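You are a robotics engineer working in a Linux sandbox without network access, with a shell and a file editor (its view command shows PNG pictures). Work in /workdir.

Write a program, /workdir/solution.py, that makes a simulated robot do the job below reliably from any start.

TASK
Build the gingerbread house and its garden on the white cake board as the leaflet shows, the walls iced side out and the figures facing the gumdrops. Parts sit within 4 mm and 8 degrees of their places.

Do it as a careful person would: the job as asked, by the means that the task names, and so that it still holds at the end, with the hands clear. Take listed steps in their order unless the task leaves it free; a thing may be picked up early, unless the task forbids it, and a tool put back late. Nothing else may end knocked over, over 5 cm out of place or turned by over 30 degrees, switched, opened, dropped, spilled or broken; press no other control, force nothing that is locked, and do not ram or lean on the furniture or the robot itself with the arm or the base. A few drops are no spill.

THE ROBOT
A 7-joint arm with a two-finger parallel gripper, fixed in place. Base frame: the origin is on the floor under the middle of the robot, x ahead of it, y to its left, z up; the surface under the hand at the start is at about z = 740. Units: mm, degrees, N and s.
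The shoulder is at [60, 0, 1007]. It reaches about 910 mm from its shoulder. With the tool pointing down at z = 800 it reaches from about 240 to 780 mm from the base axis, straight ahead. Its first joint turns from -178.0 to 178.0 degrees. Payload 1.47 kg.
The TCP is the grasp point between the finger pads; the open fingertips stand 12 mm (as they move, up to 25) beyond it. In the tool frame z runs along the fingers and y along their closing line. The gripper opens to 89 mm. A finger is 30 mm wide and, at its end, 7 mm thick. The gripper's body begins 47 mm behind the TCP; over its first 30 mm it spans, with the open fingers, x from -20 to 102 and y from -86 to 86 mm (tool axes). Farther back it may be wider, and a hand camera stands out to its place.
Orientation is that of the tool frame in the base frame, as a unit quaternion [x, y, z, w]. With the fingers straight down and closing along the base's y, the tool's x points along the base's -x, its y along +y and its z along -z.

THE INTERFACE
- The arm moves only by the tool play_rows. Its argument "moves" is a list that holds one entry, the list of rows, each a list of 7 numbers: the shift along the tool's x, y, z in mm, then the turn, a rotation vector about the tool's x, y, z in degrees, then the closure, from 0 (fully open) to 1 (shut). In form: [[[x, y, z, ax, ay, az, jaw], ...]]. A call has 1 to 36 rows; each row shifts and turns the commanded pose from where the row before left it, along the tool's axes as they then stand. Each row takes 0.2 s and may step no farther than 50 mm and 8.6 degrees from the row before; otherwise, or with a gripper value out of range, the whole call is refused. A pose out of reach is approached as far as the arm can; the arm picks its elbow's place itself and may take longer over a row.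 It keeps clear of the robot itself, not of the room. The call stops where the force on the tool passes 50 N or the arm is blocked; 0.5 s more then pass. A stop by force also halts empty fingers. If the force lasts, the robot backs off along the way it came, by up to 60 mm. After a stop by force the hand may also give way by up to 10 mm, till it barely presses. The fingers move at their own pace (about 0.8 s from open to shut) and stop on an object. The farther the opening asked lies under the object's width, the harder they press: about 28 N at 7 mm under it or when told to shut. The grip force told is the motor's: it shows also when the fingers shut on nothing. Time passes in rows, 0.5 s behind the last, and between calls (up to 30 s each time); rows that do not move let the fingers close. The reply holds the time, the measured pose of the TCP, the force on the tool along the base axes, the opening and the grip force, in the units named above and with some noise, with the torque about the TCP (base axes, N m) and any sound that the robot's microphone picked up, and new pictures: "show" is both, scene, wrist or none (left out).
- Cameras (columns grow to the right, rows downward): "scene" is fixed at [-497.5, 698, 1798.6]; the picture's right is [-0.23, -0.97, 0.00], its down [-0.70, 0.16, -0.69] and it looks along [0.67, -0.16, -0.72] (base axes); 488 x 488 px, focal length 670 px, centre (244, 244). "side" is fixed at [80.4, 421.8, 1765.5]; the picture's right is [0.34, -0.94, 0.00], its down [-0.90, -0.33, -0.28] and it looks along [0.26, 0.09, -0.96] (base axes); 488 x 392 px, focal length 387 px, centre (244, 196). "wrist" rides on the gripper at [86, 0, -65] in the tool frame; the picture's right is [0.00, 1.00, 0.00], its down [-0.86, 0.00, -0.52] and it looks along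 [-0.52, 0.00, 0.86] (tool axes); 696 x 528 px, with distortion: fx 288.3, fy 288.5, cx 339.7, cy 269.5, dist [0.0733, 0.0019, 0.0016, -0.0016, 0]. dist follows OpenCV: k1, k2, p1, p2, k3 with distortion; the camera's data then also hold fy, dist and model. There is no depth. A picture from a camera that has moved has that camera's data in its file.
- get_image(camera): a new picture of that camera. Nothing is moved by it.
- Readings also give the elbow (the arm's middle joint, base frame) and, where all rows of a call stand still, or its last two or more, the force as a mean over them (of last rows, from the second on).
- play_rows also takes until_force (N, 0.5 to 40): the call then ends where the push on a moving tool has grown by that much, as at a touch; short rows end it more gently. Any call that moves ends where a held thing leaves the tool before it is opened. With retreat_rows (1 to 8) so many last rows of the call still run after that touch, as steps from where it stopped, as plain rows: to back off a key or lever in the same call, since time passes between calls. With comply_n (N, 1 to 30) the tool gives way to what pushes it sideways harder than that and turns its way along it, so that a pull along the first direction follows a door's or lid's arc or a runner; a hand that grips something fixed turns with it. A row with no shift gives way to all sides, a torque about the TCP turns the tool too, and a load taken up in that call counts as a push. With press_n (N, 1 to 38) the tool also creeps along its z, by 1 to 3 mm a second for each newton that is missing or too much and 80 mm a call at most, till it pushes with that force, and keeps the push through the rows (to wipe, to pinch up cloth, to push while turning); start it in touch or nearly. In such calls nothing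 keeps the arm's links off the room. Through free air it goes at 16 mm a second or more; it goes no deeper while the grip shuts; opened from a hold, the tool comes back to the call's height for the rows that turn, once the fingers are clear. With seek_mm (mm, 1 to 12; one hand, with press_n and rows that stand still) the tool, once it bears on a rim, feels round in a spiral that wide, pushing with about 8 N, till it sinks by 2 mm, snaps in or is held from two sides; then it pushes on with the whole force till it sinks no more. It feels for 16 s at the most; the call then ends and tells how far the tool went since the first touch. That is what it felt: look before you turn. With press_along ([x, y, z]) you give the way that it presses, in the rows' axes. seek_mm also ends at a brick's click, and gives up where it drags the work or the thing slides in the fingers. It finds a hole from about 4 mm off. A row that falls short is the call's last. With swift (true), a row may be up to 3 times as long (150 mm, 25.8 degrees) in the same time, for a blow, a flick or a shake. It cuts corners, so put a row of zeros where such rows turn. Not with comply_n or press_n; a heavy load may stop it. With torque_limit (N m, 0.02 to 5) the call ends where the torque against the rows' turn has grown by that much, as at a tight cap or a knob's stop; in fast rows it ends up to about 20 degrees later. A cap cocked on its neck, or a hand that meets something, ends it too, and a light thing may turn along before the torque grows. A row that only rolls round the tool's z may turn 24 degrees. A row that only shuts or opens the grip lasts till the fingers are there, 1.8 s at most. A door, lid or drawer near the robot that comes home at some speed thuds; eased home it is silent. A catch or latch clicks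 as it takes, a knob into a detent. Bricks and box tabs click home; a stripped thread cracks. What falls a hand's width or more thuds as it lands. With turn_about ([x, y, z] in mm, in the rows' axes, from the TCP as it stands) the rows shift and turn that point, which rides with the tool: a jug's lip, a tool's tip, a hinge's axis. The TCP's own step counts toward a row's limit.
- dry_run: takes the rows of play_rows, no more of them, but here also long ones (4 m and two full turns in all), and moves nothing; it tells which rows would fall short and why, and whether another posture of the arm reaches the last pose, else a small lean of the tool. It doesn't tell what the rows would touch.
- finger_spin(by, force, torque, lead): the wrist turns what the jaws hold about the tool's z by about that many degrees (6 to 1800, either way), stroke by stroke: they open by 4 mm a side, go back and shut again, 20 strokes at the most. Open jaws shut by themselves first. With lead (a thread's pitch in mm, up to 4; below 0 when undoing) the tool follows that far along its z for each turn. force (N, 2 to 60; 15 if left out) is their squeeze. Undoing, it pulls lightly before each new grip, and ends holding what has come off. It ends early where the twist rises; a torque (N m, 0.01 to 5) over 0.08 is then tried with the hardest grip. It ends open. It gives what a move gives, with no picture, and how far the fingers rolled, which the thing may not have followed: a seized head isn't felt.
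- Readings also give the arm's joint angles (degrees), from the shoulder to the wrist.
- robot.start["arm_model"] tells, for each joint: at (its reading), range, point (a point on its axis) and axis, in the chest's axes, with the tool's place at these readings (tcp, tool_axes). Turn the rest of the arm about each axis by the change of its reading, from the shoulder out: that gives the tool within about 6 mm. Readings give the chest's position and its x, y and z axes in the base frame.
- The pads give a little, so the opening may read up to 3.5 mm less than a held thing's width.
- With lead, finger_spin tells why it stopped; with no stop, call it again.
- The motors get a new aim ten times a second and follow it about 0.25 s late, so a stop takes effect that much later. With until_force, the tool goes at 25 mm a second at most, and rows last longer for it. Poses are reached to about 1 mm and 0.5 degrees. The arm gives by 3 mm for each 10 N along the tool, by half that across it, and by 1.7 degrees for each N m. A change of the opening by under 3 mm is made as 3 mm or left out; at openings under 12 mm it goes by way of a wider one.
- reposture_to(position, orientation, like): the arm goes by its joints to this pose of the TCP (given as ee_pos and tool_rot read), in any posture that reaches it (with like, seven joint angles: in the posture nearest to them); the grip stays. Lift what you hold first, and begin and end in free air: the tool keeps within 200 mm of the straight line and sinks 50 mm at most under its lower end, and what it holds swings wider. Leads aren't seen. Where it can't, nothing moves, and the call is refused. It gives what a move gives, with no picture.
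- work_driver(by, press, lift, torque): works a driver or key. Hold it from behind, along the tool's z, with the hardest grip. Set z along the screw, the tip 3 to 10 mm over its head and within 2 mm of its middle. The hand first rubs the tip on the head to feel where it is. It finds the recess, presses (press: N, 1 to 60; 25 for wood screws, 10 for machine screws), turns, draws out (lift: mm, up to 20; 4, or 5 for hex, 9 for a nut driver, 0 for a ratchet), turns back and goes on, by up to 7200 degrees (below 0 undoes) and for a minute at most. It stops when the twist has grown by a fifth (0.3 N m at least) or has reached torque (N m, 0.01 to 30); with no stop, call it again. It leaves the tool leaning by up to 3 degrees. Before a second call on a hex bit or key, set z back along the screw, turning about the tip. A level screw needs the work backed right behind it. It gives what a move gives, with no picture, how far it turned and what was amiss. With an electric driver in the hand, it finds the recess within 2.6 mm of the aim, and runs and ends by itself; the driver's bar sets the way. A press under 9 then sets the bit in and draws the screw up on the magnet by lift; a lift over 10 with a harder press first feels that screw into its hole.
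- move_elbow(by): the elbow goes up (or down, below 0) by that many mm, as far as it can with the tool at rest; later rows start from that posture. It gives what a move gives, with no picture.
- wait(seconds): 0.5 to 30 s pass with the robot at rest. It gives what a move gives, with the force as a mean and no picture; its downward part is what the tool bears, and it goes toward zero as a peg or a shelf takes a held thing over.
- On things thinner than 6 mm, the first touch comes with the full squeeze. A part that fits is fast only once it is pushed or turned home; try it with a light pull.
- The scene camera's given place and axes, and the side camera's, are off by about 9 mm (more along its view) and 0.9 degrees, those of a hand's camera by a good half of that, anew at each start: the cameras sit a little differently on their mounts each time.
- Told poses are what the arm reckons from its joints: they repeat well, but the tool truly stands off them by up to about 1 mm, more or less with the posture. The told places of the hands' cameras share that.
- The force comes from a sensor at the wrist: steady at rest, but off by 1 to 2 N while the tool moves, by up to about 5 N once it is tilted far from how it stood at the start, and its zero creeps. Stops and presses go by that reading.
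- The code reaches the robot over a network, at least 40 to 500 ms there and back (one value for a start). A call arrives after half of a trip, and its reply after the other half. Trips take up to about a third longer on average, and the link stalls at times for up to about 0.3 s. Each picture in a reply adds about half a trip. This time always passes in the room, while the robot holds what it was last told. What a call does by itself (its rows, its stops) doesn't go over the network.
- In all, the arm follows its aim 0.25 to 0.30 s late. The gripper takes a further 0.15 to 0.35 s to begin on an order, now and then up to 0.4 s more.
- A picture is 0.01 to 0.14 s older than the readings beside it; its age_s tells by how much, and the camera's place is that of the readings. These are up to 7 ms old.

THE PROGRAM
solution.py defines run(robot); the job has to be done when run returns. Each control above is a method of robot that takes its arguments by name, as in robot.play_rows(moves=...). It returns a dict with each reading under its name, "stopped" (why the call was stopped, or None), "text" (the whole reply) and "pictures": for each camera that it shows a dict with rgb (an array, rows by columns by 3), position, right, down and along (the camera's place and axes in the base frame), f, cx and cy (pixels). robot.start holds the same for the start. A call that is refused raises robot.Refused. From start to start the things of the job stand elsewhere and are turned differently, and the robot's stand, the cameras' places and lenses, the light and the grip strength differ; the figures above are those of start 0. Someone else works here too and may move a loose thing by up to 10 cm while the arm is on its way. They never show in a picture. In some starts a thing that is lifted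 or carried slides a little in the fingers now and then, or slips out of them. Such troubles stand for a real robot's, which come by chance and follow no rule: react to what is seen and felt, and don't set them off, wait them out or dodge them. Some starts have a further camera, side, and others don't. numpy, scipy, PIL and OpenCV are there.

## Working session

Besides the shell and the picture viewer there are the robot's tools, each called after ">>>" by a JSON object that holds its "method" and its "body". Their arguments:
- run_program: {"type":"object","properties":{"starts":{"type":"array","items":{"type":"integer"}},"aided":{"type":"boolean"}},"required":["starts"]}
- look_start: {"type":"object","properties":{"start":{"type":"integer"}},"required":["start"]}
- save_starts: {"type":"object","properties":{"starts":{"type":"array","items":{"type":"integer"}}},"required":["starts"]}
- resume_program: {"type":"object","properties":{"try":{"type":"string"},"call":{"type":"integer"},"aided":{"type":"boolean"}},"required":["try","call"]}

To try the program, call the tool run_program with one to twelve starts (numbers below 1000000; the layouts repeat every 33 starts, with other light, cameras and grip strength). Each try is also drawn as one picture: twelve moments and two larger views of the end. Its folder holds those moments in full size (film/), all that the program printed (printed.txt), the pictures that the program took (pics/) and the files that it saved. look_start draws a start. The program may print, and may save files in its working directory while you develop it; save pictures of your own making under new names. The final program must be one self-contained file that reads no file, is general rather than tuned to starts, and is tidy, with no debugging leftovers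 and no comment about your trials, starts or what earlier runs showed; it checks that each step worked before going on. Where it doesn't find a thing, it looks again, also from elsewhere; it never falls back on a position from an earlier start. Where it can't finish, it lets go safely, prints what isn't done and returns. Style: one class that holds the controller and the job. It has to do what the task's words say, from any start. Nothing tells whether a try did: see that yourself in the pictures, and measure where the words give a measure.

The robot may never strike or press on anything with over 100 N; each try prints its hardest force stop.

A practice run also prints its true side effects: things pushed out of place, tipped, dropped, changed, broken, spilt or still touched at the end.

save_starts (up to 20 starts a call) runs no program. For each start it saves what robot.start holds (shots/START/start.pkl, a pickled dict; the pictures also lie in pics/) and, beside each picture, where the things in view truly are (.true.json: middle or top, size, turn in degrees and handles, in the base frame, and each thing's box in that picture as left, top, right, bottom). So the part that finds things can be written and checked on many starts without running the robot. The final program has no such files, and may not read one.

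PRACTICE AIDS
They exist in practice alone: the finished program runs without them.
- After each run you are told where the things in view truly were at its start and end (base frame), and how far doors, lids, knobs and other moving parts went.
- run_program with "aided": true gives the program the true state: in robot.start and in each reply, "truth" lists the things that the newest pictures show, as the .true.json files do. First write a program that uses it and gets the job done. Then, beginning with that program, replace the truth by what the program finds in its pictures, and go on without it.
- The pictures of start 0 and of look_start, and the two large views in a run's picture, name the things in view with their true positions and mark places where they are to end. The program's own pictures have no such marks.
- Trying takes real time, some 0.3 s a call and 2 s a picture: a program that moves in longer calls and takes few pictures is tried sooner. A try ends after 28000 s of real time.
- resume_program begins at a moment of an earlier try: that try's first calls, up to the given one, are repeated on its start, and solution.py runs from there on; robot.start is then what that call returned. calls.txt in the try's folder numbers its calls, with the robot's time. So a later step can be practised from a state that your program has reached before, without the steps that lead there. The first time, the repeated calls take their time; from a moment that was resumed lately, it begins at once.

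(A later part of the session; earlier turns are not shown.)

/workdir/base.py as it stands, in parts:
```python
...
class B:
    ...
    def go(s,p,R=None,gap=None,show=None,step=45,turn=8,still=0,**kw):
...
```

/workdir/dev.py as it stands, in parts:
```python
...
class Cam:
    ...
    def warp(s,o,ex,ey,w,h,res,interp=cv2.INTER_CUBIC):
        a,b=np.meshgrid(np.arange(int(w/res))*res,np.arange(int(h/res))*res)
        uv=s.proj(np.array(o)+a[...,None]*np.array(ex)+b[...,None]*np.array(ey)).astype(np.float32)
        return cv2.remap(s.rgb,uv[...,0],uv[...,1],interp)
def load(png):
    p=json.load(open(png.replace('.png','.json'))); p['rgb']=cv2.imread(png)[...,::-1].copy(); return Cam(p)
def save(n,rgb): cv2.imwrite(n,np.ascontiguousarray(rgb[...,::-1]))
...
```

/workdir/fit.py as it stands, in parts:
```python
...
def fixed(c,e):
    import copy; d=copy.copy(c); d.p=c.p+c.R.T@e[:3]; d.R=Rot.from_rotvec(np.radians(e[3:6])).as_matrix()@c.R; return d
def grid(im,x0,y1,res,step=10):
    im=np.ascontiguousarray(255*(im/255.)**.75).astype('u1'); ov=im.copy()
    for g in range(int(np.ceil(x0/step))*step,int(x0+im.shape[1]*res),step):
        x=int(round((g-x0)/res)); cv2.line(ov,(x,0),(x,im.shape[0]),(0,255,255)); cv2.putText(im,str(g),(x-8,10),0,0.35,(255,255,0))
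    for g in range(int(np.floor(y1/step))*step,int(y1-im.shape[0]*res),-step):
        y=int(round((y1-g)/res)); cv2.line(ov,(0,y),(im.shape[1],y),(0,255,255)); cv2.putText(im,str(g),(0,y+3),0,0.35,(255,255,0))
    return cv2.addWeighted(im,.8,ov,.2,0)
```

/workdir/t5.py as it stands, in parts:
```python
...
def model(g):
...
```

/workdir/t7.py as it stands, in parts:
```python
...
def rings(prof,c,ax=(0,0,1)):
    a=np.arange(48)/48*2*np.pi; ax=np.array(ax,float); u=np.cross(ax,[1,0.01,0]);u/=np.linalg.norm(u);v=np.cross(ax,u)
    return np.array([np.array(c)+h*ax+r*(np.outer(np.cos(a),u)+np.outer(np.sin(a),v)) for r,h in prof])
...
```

View /workdir/v/a.png

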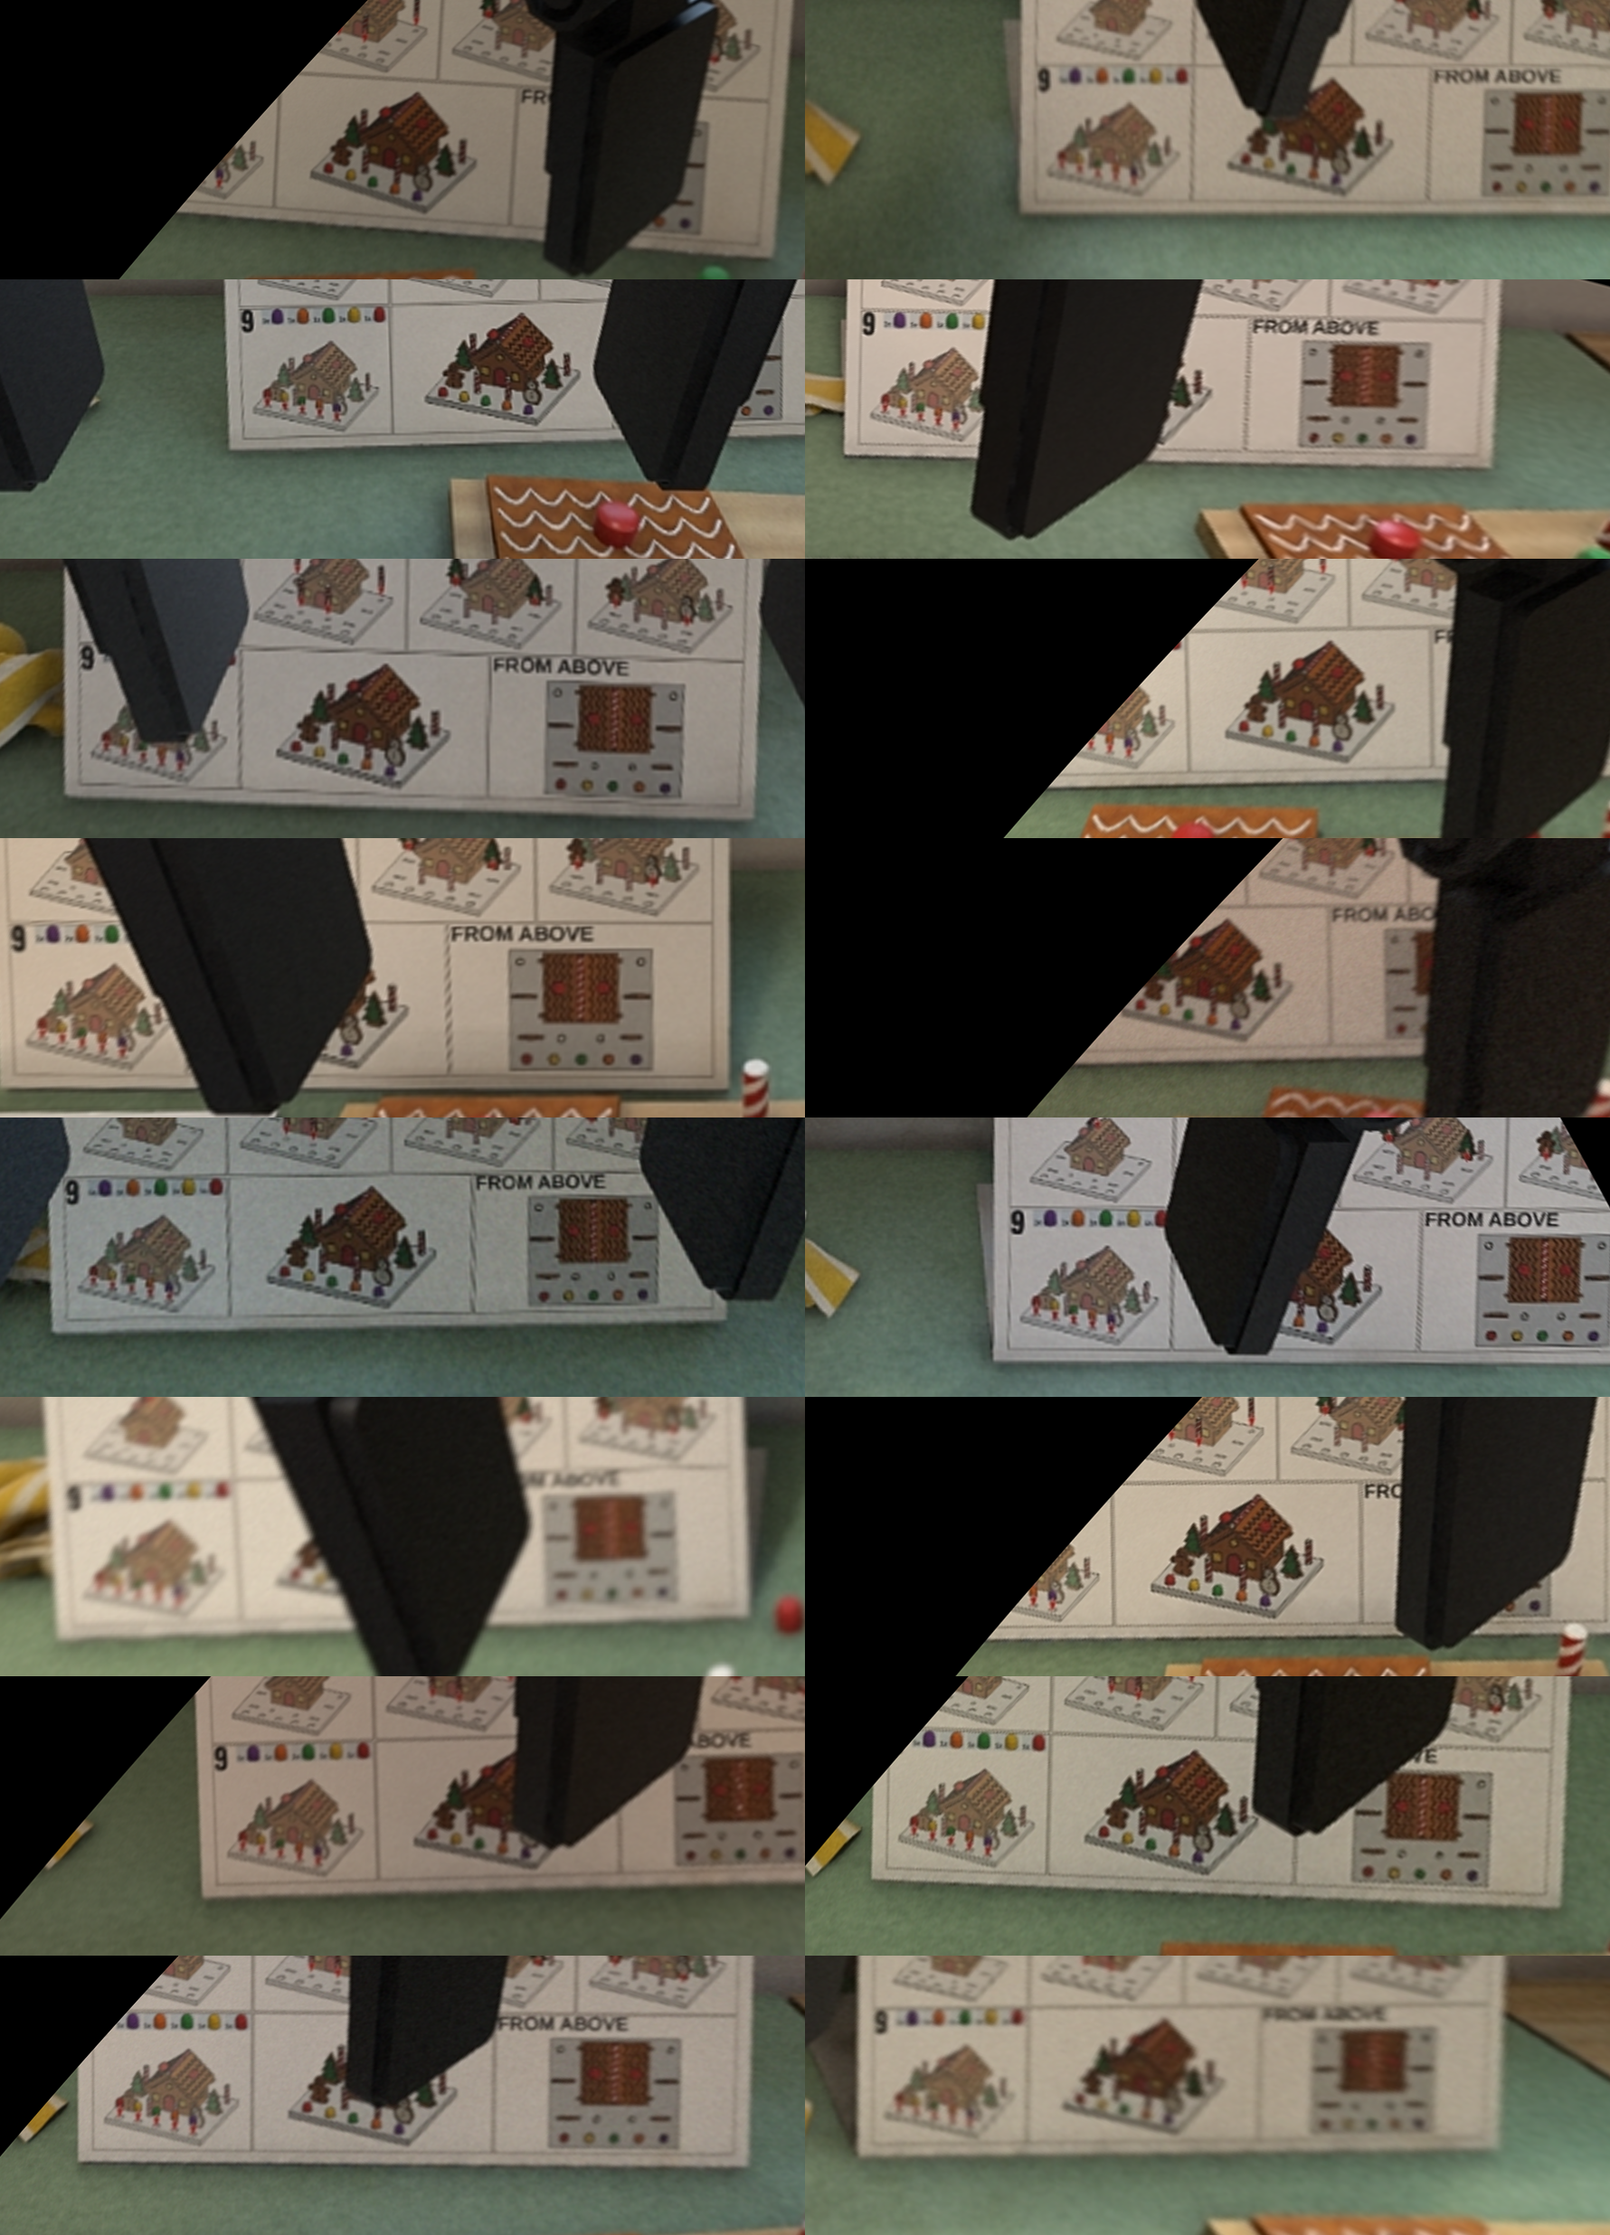

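```bash
mkdir -p /workdir/src; cd /workdir; cat > src/a_core.py <<'EOF'
"""Builds the gingerbread house and its garden on the cake board, as the leaflet shows.

Every thing on the table has a small solid model. The models are fitted to the edges in the hand
camera's pictures, and they tell what is hidden from view and where the hand may go.
Poses are 4 x 4 matrices. Units: mm, degrees, N.
"""
import functools
import itertools
from types import SimpleNamespace as Record

import cv2
import numpy as np
from numpy.linalg import inv, norm
from scipy.spatial import ConvexHull

UP = np.array([0.0, 0.0, 1.0])


# ---------------------------------------------------------------- poses

def pose(x=0.0, y=0.0, z=0.0, rx=0.0, ry=0.0, rz=0.0):
    """The pose with this shift and this rotation vector."""
    T = np.eye(4)
    T[:3, :3] = cv2.Rodrigues(np.radians([rx, ry, rz], dtype=float))[0]
    T[:3, 3] = x, y, z
    return T


def spin(T):
    """The rotation vector of a pose."""
    return np.degrees(Rotation.from_matrix(T[:3, :3]).as_rotvec())


def at(point, T):
    """The pose T, brought to this point without turning it."""
    T = T.copy()
    T[:3, 3] = point
    return T


def carry(T, points):
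    return np.asarray(points) @ T[:3, :3].T + T[:3, 3]


def unit(v):
    return v / np.maximum(norm(v, axis=-1, keepdims=True), 1e-9)


def angle(a, b):
    return np.degrees(np.arccos(np.clip(np.sum(unit(a) * unit(b), axis=-1), -1, 1)))


def swing(a, b):
    """The shortest turn that takes the direction a to the direction b."""
    return pose(0, 0, 0, *(unit(np.cross(a, b)) * angle(a, b)))


def bearing(v):
    return np.degrees(np.arctan2(v[1], v[0]))


def wrap(degrees):
    return (degrees + 180) % 360 - 180


def downward(side, pitch=0.0, roll=0.0):
    """Fingers down with the camera toward the bearing `side`; pitch raises the camera."""
    return pose(rz=side) @ pose(rx=180) @ pose(ry=pitch) @ pose(rx=roll)


def level(T):
    """The pose T, set upright."""
    return at(T[:3, 3], swing(T[:3, 2], UP) @ T)


# ---------------------------------------------------------------- shapes
# An edge sample is five vectors: point, tangent, outward direction, and the two faces' normals.

def samples(starts, ends, outward, first, second, spacing):
    rows = []
    for a, b, *rest in zip(*(np.reshape(v, (-1, 3)) for v in (starts, ends, outward, first, second))):
        count = max(1, int(norm(b - a) / spacing))
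        rows += [[a + (b - a) * (k + 0.5) / count, unit(b - a), *rest] for k in range(count)]
    return np.array(rows)


def loft(rings, spacing=2.0):
    """The edge samples of a solid given as a stack of counter-clockwise rings."""
    ahead = np.roll(rings, -1, axis=1)
    sides = unit(np.cross((ahead - rings)[:-1] + (ahead - rings)[1:], rings[1:] - rings[:-1]))
    cap = np.broadcast_to(unit(rings[-1].mean(0) - rings[0].mean(0)), rings[:1].shape)
    faces = np.concatenate([-cap, sides, cap])
    return np.concatenate([samples(a, b, unit(m + n), m, n, spacing) for a, b, m, n in (
        (rings, ahead, faces[:-1], faces[1:]), (rings[:-1], rings[1:], np.roll(sides, 1, axis=1), sides))])


def rim(outline, sign=1, spacing=4.0):
    """The edge samples of a top face's outline (of a hole in it with sign -1): they always show."""
    ahead = np.roll(outline, -1, axis=0)
    up = np.broadcast_to(UP, outline.shape)
    return samples(outline, ahead, sign * unit(np.cross(ahead - outline, UP)), up, -up, spacing)


def rectangle(x, y, width, depth, z=0.0):
    return np.array([(x + i * width / 2, y + j * depth / 2, z) for i, j in ((-1, -1), (1, -1), (1, 1), (-1, 1))])


def circle(x, y, radius, z=0.0, count=28):
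    a = np.arange(count) * 2 * np.pi / count
    return np.stack([x + radius * np.cos(a), y + radius * np.sin(a), np.full(count, z)], axis=1)


def block(width, depth, bottom, top, x=0.0, y=0.0):
    return np.array([rectangle(x, y, width, depth, z) for z in (bottom, top)])


def lathe(*profile):
    return np.array([circle(0, 0, radius, z) for radius, z in profile])


def cutout(*half):
    """A symmetric biscuit that stands in the x-z plane with its iced side toward -y."""
    outline = list(half) + [(-x, z) for x, z in reversed(half) if x]
    return np.array([[(x, y, z) for x, z in outline] for y in (3.5, -3.5)], dtype=float)


def arc(x, z, radius, first, last):
    return [(x + radius * np.cos(a), z + radius * np.sin(a)) for a in np.radians(np.arange(first, last + 1, 15))]


def planes(points):
    """The faces of the convex hull, as rows (normal, offset)."""
    faces = ConvexHull(np.reshape(points, (-1, 3))).equations
    return faces[np.unique(faces.round(3) + 0.0, axis=0, return_index=True)[1]]


def shape(kind, paint, solids, edges=None):
    corners = np.concatenate([s.reshape(-1, 3) for s in solids])
    middle = (corners.min(0) + corners.max(0)) / 2
    return Record(kind=kind, paint=paint, corners=corners, middle=middle, radius=norm(corners - middle, axis=1).max(),
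                  hulls=[planes(s[:, ::2] if s.shape[1] == 28 else s) for s in solids],
                  edges=np.concatenate([loft(s) for s in solids]) if edges is None else edges)


def base(paint, width, depth, *holes):
    """A 16 mm plate with its origin in the middle of its top face."""
    edges = [rim(rectangle(0, 0, width, depth)), *holes]
    return shape("base", paint, [block(width, depth, -16, 0)], np.concatenate(edges))


def mirrored(*places):
    return [(sign * x, y) for x, y in places for sign in (-1, 1)]


BOARD = base("white", 260, 220, rim(rectangle(0, 40, 111, 108), -1, 3), rim(rectangle(0, 40, 95, 92), 1, 3),
             *(rim(rectangle(x, y, 27, 8), -1, 2.5) for x, y in mirrored((103, 25), (92, -50))),
             *(rim(circle(x, y, 6.45, count=16), -1) for x, y in mirrored((36, -52), (110, 88))),
             *(rim(circle(x, -90, 10.2, count=16), -1) for x in range(-100, 101, 50)))
RACK = base("wood", 256, 265)
TRAY = base("wood", 250, 270)
LEAFLET_FACE = np.array([(-210, 0, 0), (210, 0, 0), (210, 158, 253), (-210, 158, 253)], dtype=float)
LEAFLET = shape("stand", "wood", [np.array([LEAFLET_FACE, LEAFLET_FACE * (1, 0, 0) + (0, 160, 0)])],
                rim(LEAFLET_FACE, spacing=6.0))
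GABLE = shape("biscuit", "ginger", [cutout((55, 0), (55, 49.5), (70, 57), (76, 64), (69.3, 69.6), (63.5, 62.7), (0, 116))])
WALL = shape("biscuit", "ginger", [cutout((45.5, 0), (45.5, 66))])
TREE = shape("biscuit", "ginger", [cutout((13, 0), (13, 19), (24, 19), (10, 39), (18, 39), (6, 57), (12, 57), (0, 80))])
MAN = shape("biscuit", "ginger", [cutout((13, 0), (13, 11), (17, 13), (11, 33), (23, 36), (23, 44), (7, 48),
                                         *arc(0, 57, 10, -45, 75), (0, 67))])
SNOWMAN = shape("biscuit", "ginger", [cutout((13, 0), *arc(0, 29, 20, -45, 60), *arc(0, 56, 12, -45, 75), (0, 68))])
SLAB = shape("slab", "ginger", [block(128, 82, 0, 6), lathe((11, 6), (11, 20), (6, 23))], loft(block(128, 82, 0, 6)))
POST = shape("post", "candy", [lathe((5.2, 0), (6, 1), (6, 59), (5.2, 60))])
RIDGE = shape("ridge", "candy", [lathe((5.2, -60), (6, -59), (6, 59), (5.2, 60))])
GUMDROP = lathe((8.5, -9.5), (9.5, -8), (9.2, 1.5), (7.8, 7), (5.5, 10.5))

# Colours as (log red/green, log blue/green), with the board taken as white.
PAINTS = {"ginger": [(0.75, -0.9)], "candy": [(1.3, 0.1), (0.6, 0.05), (0.0, 0.0)], "red": [(1.35, -0.05)],
          "yellow": [(0.15, -1.7)], "green": [(-1.1, -0.9)], "orange": [(0.75, -1.4)], "purple": [(0.6, 1.0)]}


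# ---------------------------------------------------------------- the hand

OPEN = 88.8
LENS = np.array([86.0, 0.0, -65.0])


def fingertip(gap):
    """How far the fingertips stand beyond the tool point at this opening."""
    return 12 - 42.04 + np.sqrt(55.0 ** 2 - (35.465 - (OPEN - gap) / 2) ** 2)


def skin(corners, spacing):
    """Points all over the convex hull of these corners."""
    points = []
    for a, b, c in corners[ConvexHull(corners).simplices]:
        n = int(max(norm(a - b), norm(b - c), norm(c - a)) / spacing) + 1
        i, j = np.triu_indices(n + 1)
        points.append(a + np.outer(i, b - a) / n + np.outer(j - i, c - a) / n)
    points = np.concatenate(points)
    keep = np.unique(np.round(points / spacing * 1.3), axis=0, return_index=True)[1]
    return np.concatenate([corners, points[keep]])


@functools.lru_cache(maxsize=None)
def gripper(gap):
    """The hand at this opening, in the tool frame: the fingers' hulls, and points (x, y, z, slack) on all of it."""
    pad, tip = gap / 2, fingertip(gap)
    finger = [(pad, tip), (pad + 7, tip), (pad + 35, tip - 57), (pad + 30, tip - 70), (pad, tip - 50)]
    links = [(pad + 4, tip - 42), (pad + 36, tip - 58), (pad + 34, tip - 70), (48, -92), (12, -76)]
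    near = [np.array([(x, sign * y, z) for y, z in outline for x in (-half, half)])
            for outline, half in ((finger, 16), (links, 20)) for sign in (-1, 1)]
    far = [np.concatenate([rectangle(0, 0, 44, 60, -52), *block(76, 104, -160, -95)]),
           block(30, 36, -128, -86, x=-48), block(32, 44, -108, -68, x=94),
           np.concatenate([rectangle(35, 0, 4, 30, -115), rectangle(35, 0, 4, 30, -135), *block(4, 30, -108, -90, x=85)]),
           lathe((48, -300), (48, -160))]
    points = [np.insert(skin(s.reshape(-1, 3), spacing), 3, slack, axis=1)
              for solids, spacing, slack in ((near[:2], 4, 0), (near[2:], 7, 2), (far[:4], 10, 4), (far[4:], 25, 10))
              for s in solids]
    return Record(hulls=[planes(s) for s in near + far[:1]], points=np.concatenate(points))


# ---------------------------------------------------------------- pictures

def project(view, points):
    """Pixels of these points; those behind the camera land far outside the picture."""
    c = (points - view.pose[:3, 3]) @ view.pose[:3, :3]
    depth = np.maximum(c[..., 2], 1e-3)
    x, y = np.clip(c[..., 0] / depth, -4, 4), np.clip(c[..., 1] / depth, -4, 4)
    k1, k2, p1, p2, k3 = view.dist
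    r = x * x + y * y
    gain = 1 + r * (k1 + r * (k2 + r * k3))
    u = x * gain + 2 * p1 * x * y + p2 * (r + 2 * x * x)
    v = y * gain + p1 * (r + 2 * y * y) + 2 * p2 * x * y
    return np.stack([u * view.lens[0, 0] + view.lens[0, 2], v * view.lens[1, 1] + view.lens[1, 2]], axis=-1)


def rays(view, pixels):
    flat = cv2.undistortPoints(np.reshape(pixels, (-1, 1, 2)).astype(float), view.lens, view.dist)[:, 0]
    return unit(np.insert(flat, 2, 1, axis=1) @ view.pose[:3, :3].T)


def read(view, pixels):
    """The colours at a 2-d array of pixels."""
    return cv2.remap(view.rgb, pixels.astype(np.float32), None, cv2.INTER_CUBIC, borderMode=cv2.BORDER_REPLICATE)


def framed(view, pixels, border=6):
    height, width = view.rgb.shape[:2]
    return np.all((pixels > border) & (pixels < (width - border, height - border)), axis=-1)


def chroma(rgb):
    logs = np.log(np.maximum(rgb, 0) + 6)
    return logs[..., ::2] - logs[..., 1:2]


def likeness(rgb, paint):
    """A measure that is higher on a thing of this paint than on what is around it."""
    if paint in ("white", "wood"):
        return np.log(np.maximum(rgb[..., 2 if paint == "white" else 0], 0) + 6)
    return -np.min([norm(chroma(rgb) - colour, axis=-1) for colour in PAINTS[paint]], axis=0)


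def crosses(starts, ends, faces):
    """Whether each line from a start to its end runs through the convex solid."""
    a = starts @ faces[:, :3].T + faces[:, 3]
    b = ends @ faces[:, :3].T + faces[:, 3]
    share = a / np.where(a == b, 1e-9, a - b)
    enters = np.where(a > 0, np.where(b < 0, share, 2), 0).max(axis=-1)
    leaves = np.where(b > 0, np.where(a < 0, share, -1), 1).min(axis=-1)
    return enters < leaves


def outline(edges, T, view):
    """The edge samples that make up the outline of a thing at the pose T in this view."""
    sight = carry(inv(T), view.pose[:3, 3]) - edges[:, 0]
    return edges[np.sum(sight * edges[:, 3], axis=1) * np.sum(sight * edges[:, 4], axis=1) < 0]


def find_edges(view, edges, T, paint, reach):
    """Looks up to `reach` pixels across each sample for its edge: gives pixel, normal, offset and contrast."""
    pixels = project(view, carry(T, edges[:, 0]))
    along = unit(project(view, carry(T, edges[:, 0] + 0.2 * edges[:, 1])) - pixels)
    normal = along[:, ::-1] * (1, -1)
    away = project(view, carry(T, edges[:, 0] + 0.2 * edges[:, 2])) - pixels
    normal *= np.where(np.sum(normal * away, axis=1) < 0, -1, 1)[:, None]
    steps = np.arange(-reach - 2.5, reach + 2.6, 0.5)
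    line = pixels[:, None] + steps[:, None] * normal[:, None]
    colours = np.mean([read(view, line + side * along[:, None]) for side in (-1, 0, 1)], axis=0)
    tone = likeness(colours, paint)
    drop = (tone[:, :-10] + tone[:, 2:-8] - tone[:, 8:-2] - tone[:, 10:]) / 2
    slope = norm(colours[:, 5:-3] - colours[:, 3:-5], axis=2)
    left, top, right = slope[:, :-2], slope[:, 1:-1], slope[:, 2:]
    merit = np.clip(drop, 0, 0.6) * np.sqrt(top) * ((top >= left) & (top > right))
    index = np.arange(len(edges)), np.argmax(merit * np.exp(-0.5 * (steps[5:-5] / reach) ** 2), axis=1)
    fraction = 0.25 * (left - right)[index] / np.minimum((left + right - 2 * top)[index], -1e-6)
    return pixels, normal, steps[5:-5][index[1]] + fraction, drop[index] * (merit[index] > 0)


def adjust(misfit, x, slack, scale):
    """Robust least squares for x, whose entries are held near zero by the standard deviations `slack`."""
    x = x.copy()
    free = np.flatnonzero(slack)
    r = misfit(x)
    J = np.stack([(misfit(x + 0.02 * np.eye(len(x))[i]) - r) / 0.02 for i in free], axis=1)
    prior, step = 1 / np.square(slack)[free], np.zeros(len(free))
    for width in (2 * scale, scale, scale, scale):
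        weights = 0.5 / (1 + ((r + J @ step) / width) ** 2) / max(1.0, width)
        step = -np.linalg.solve((J.T * weights) @ J + np.diag(prior), (J.T * weights) @ r + prior * x[free])
    x[free] += step
    return x
EOF
sed -i 's/^from scipy.spatial import ConvexHull/from scipy.spatial import ConvexHull\nfrom scipy.spatial.transform import Rotation/' src/a_core.py
cat > t8.py <<'EOF'
exec(open('src/a_core.py').read())
import dev,pickle
np.set_printoptions(suppress=True,precision=2,linewidth=200)
for g in (88.8,45,22,6): print(g,fingertip(g),len(gripper(g).points))
log=pickle.load(open('runs/007_start6/log.pkl','rb'))
e=np.load('he6.npy')
from fit import fixed,grid
cams=[fixed(dev.Cam(r['pictures']['wrist']),e) for t,r in log]
B=pose(460,30,756,rz=-90)
ims=[]
for i in (0,1,2,4,5,6):
    im=cams[i].warp(carry(B,[-450,180,0]),B[:3,0],-B[:3,1],900,380,.9); ims.append(grid(im,-450,180,.9,50))
dev.save('v/a.png',np.vstack([np.hstack(ims[r*2:r*2+2]) for r in range(3)]))
EOF
python t8.py; ls runs/005_start6/pics | head -30; head -c 1500 runs/004_start6/printed.txt
```

```text
88.8 11.998479694203972 3947
45 23.26094534808928 3997
22 24.921220646925228 3901
6 24.63884211466077 3883
000_scene.json
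000_scene.png
000_side.json
000_side.png
000_wrist.json
000_wrist.png
002_scene.json
002_scene.png
002_wrist.json
002_wrist.png
003_scene.json
003_scene.png
003_wrist.json
003_wrist.png
006_scene.json
006_scene.png
006_wrist.json
006_wrist.png
007_scene.json
007_scene.png
007_wrist.json
007_wrist.png
008_scene.json
008_scene.png
008_wrist.json
008_wrist.png
009_scene.json
009_scene.png
009_wrist.json
009_wrist.png
go [ 551.14 -140.   1005.13] err [-0.84 -0.5  -0.13] [0.22 0.29 0.05] F [0.3, 0.2, 0.3] gap 88.8 0.0 q [-34.9, -10.0, 16.1, 130.3, 19.5, 35.3, 148.1] t 1.4 None
go [ 551.14 -140.   1005.13] err [0.76 0.1  0.67] [-0.14 -0.29  0.08] F [0.2, 0.1, 0.6] gap 88.8 0.1 q [-34.8, -10.1, 16.2, 130.6, 19.5, 34.5, 148.0] t 2.2 None
{'stopped': None, 'text': 'taken', 'taken': ''}
go [ 689.19 -270.    989.88] err [ 0.41 -0.4   0.02] [-0.06  0.18 -0.25] F [0.7, 0.2, 0.8] gap 88.8 0.1 q [-35.3, 25.2, 11.5, 89.4, 9.7, 41.8, 148.4] t 5.1 None
go [ 689.19 -270.    989.88] err [-0.59  0.4   0.12] [-0.05 -0.07  0.22] F [0.2, 0.2, 0.5] gap 88.8 0.1 q [-35.5, 24.9, 11.7, 89.9, 9.9, 41.6, 147.8] t 5.9 None
go [ 689.19 -140.    989.88] err [ 0.31 -0.8  -0.08] [ 0.14 -0.07 -0.08] F [0.2, 0.3, 0.6] gap 88.8 0.0 q [-24.0, 16.1, 11.0, 103.1, 5.9, 34.9, 162.0] t 9.1 None
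go [ 689.19 -140.    989.88] err [-0.09  1.   -0.18] [ 0.14 -0.07 -0.08] F [0.3, 0.2, 0.6] gap 88.8 0.1 q [-23.9, 16.0, 11.0, 103.3, 5.8, 34.8, 162.2] t 10.7 None
go [689.19 -10.   989.88] err [ 0.01 -2.6  -0.58] [-0.2   0.18 -0.16] F [0.2, 0.3, 0.7] gap 88.8 0.0 q [9.6, 12.9, -11.6, 107.6, 5.3, 33.0, 175.2] t 13.9 None
go [689.19 -10.   989.88] err [-0.49 -0.4   0.72] [-0.2   0.07 -0.16] F [0.1, 0.2, 0.7] gap 88.8 0.0 q [9.9, 12.7, -11.6, 107.7, 5.0, 33.0, 175.6] t 14.7 None
go [630.89 -10.   896.38] err [ 0.31  1.8  -0.18] [ 0.14 -0.18  0.39] F [0.2, 0.1, 0.7] gap 88.8 0.0 q [9.9, 10.8, -10.4, 127.6, 8.7, 14.7, 171.9] t 17.9 None
go [63
```

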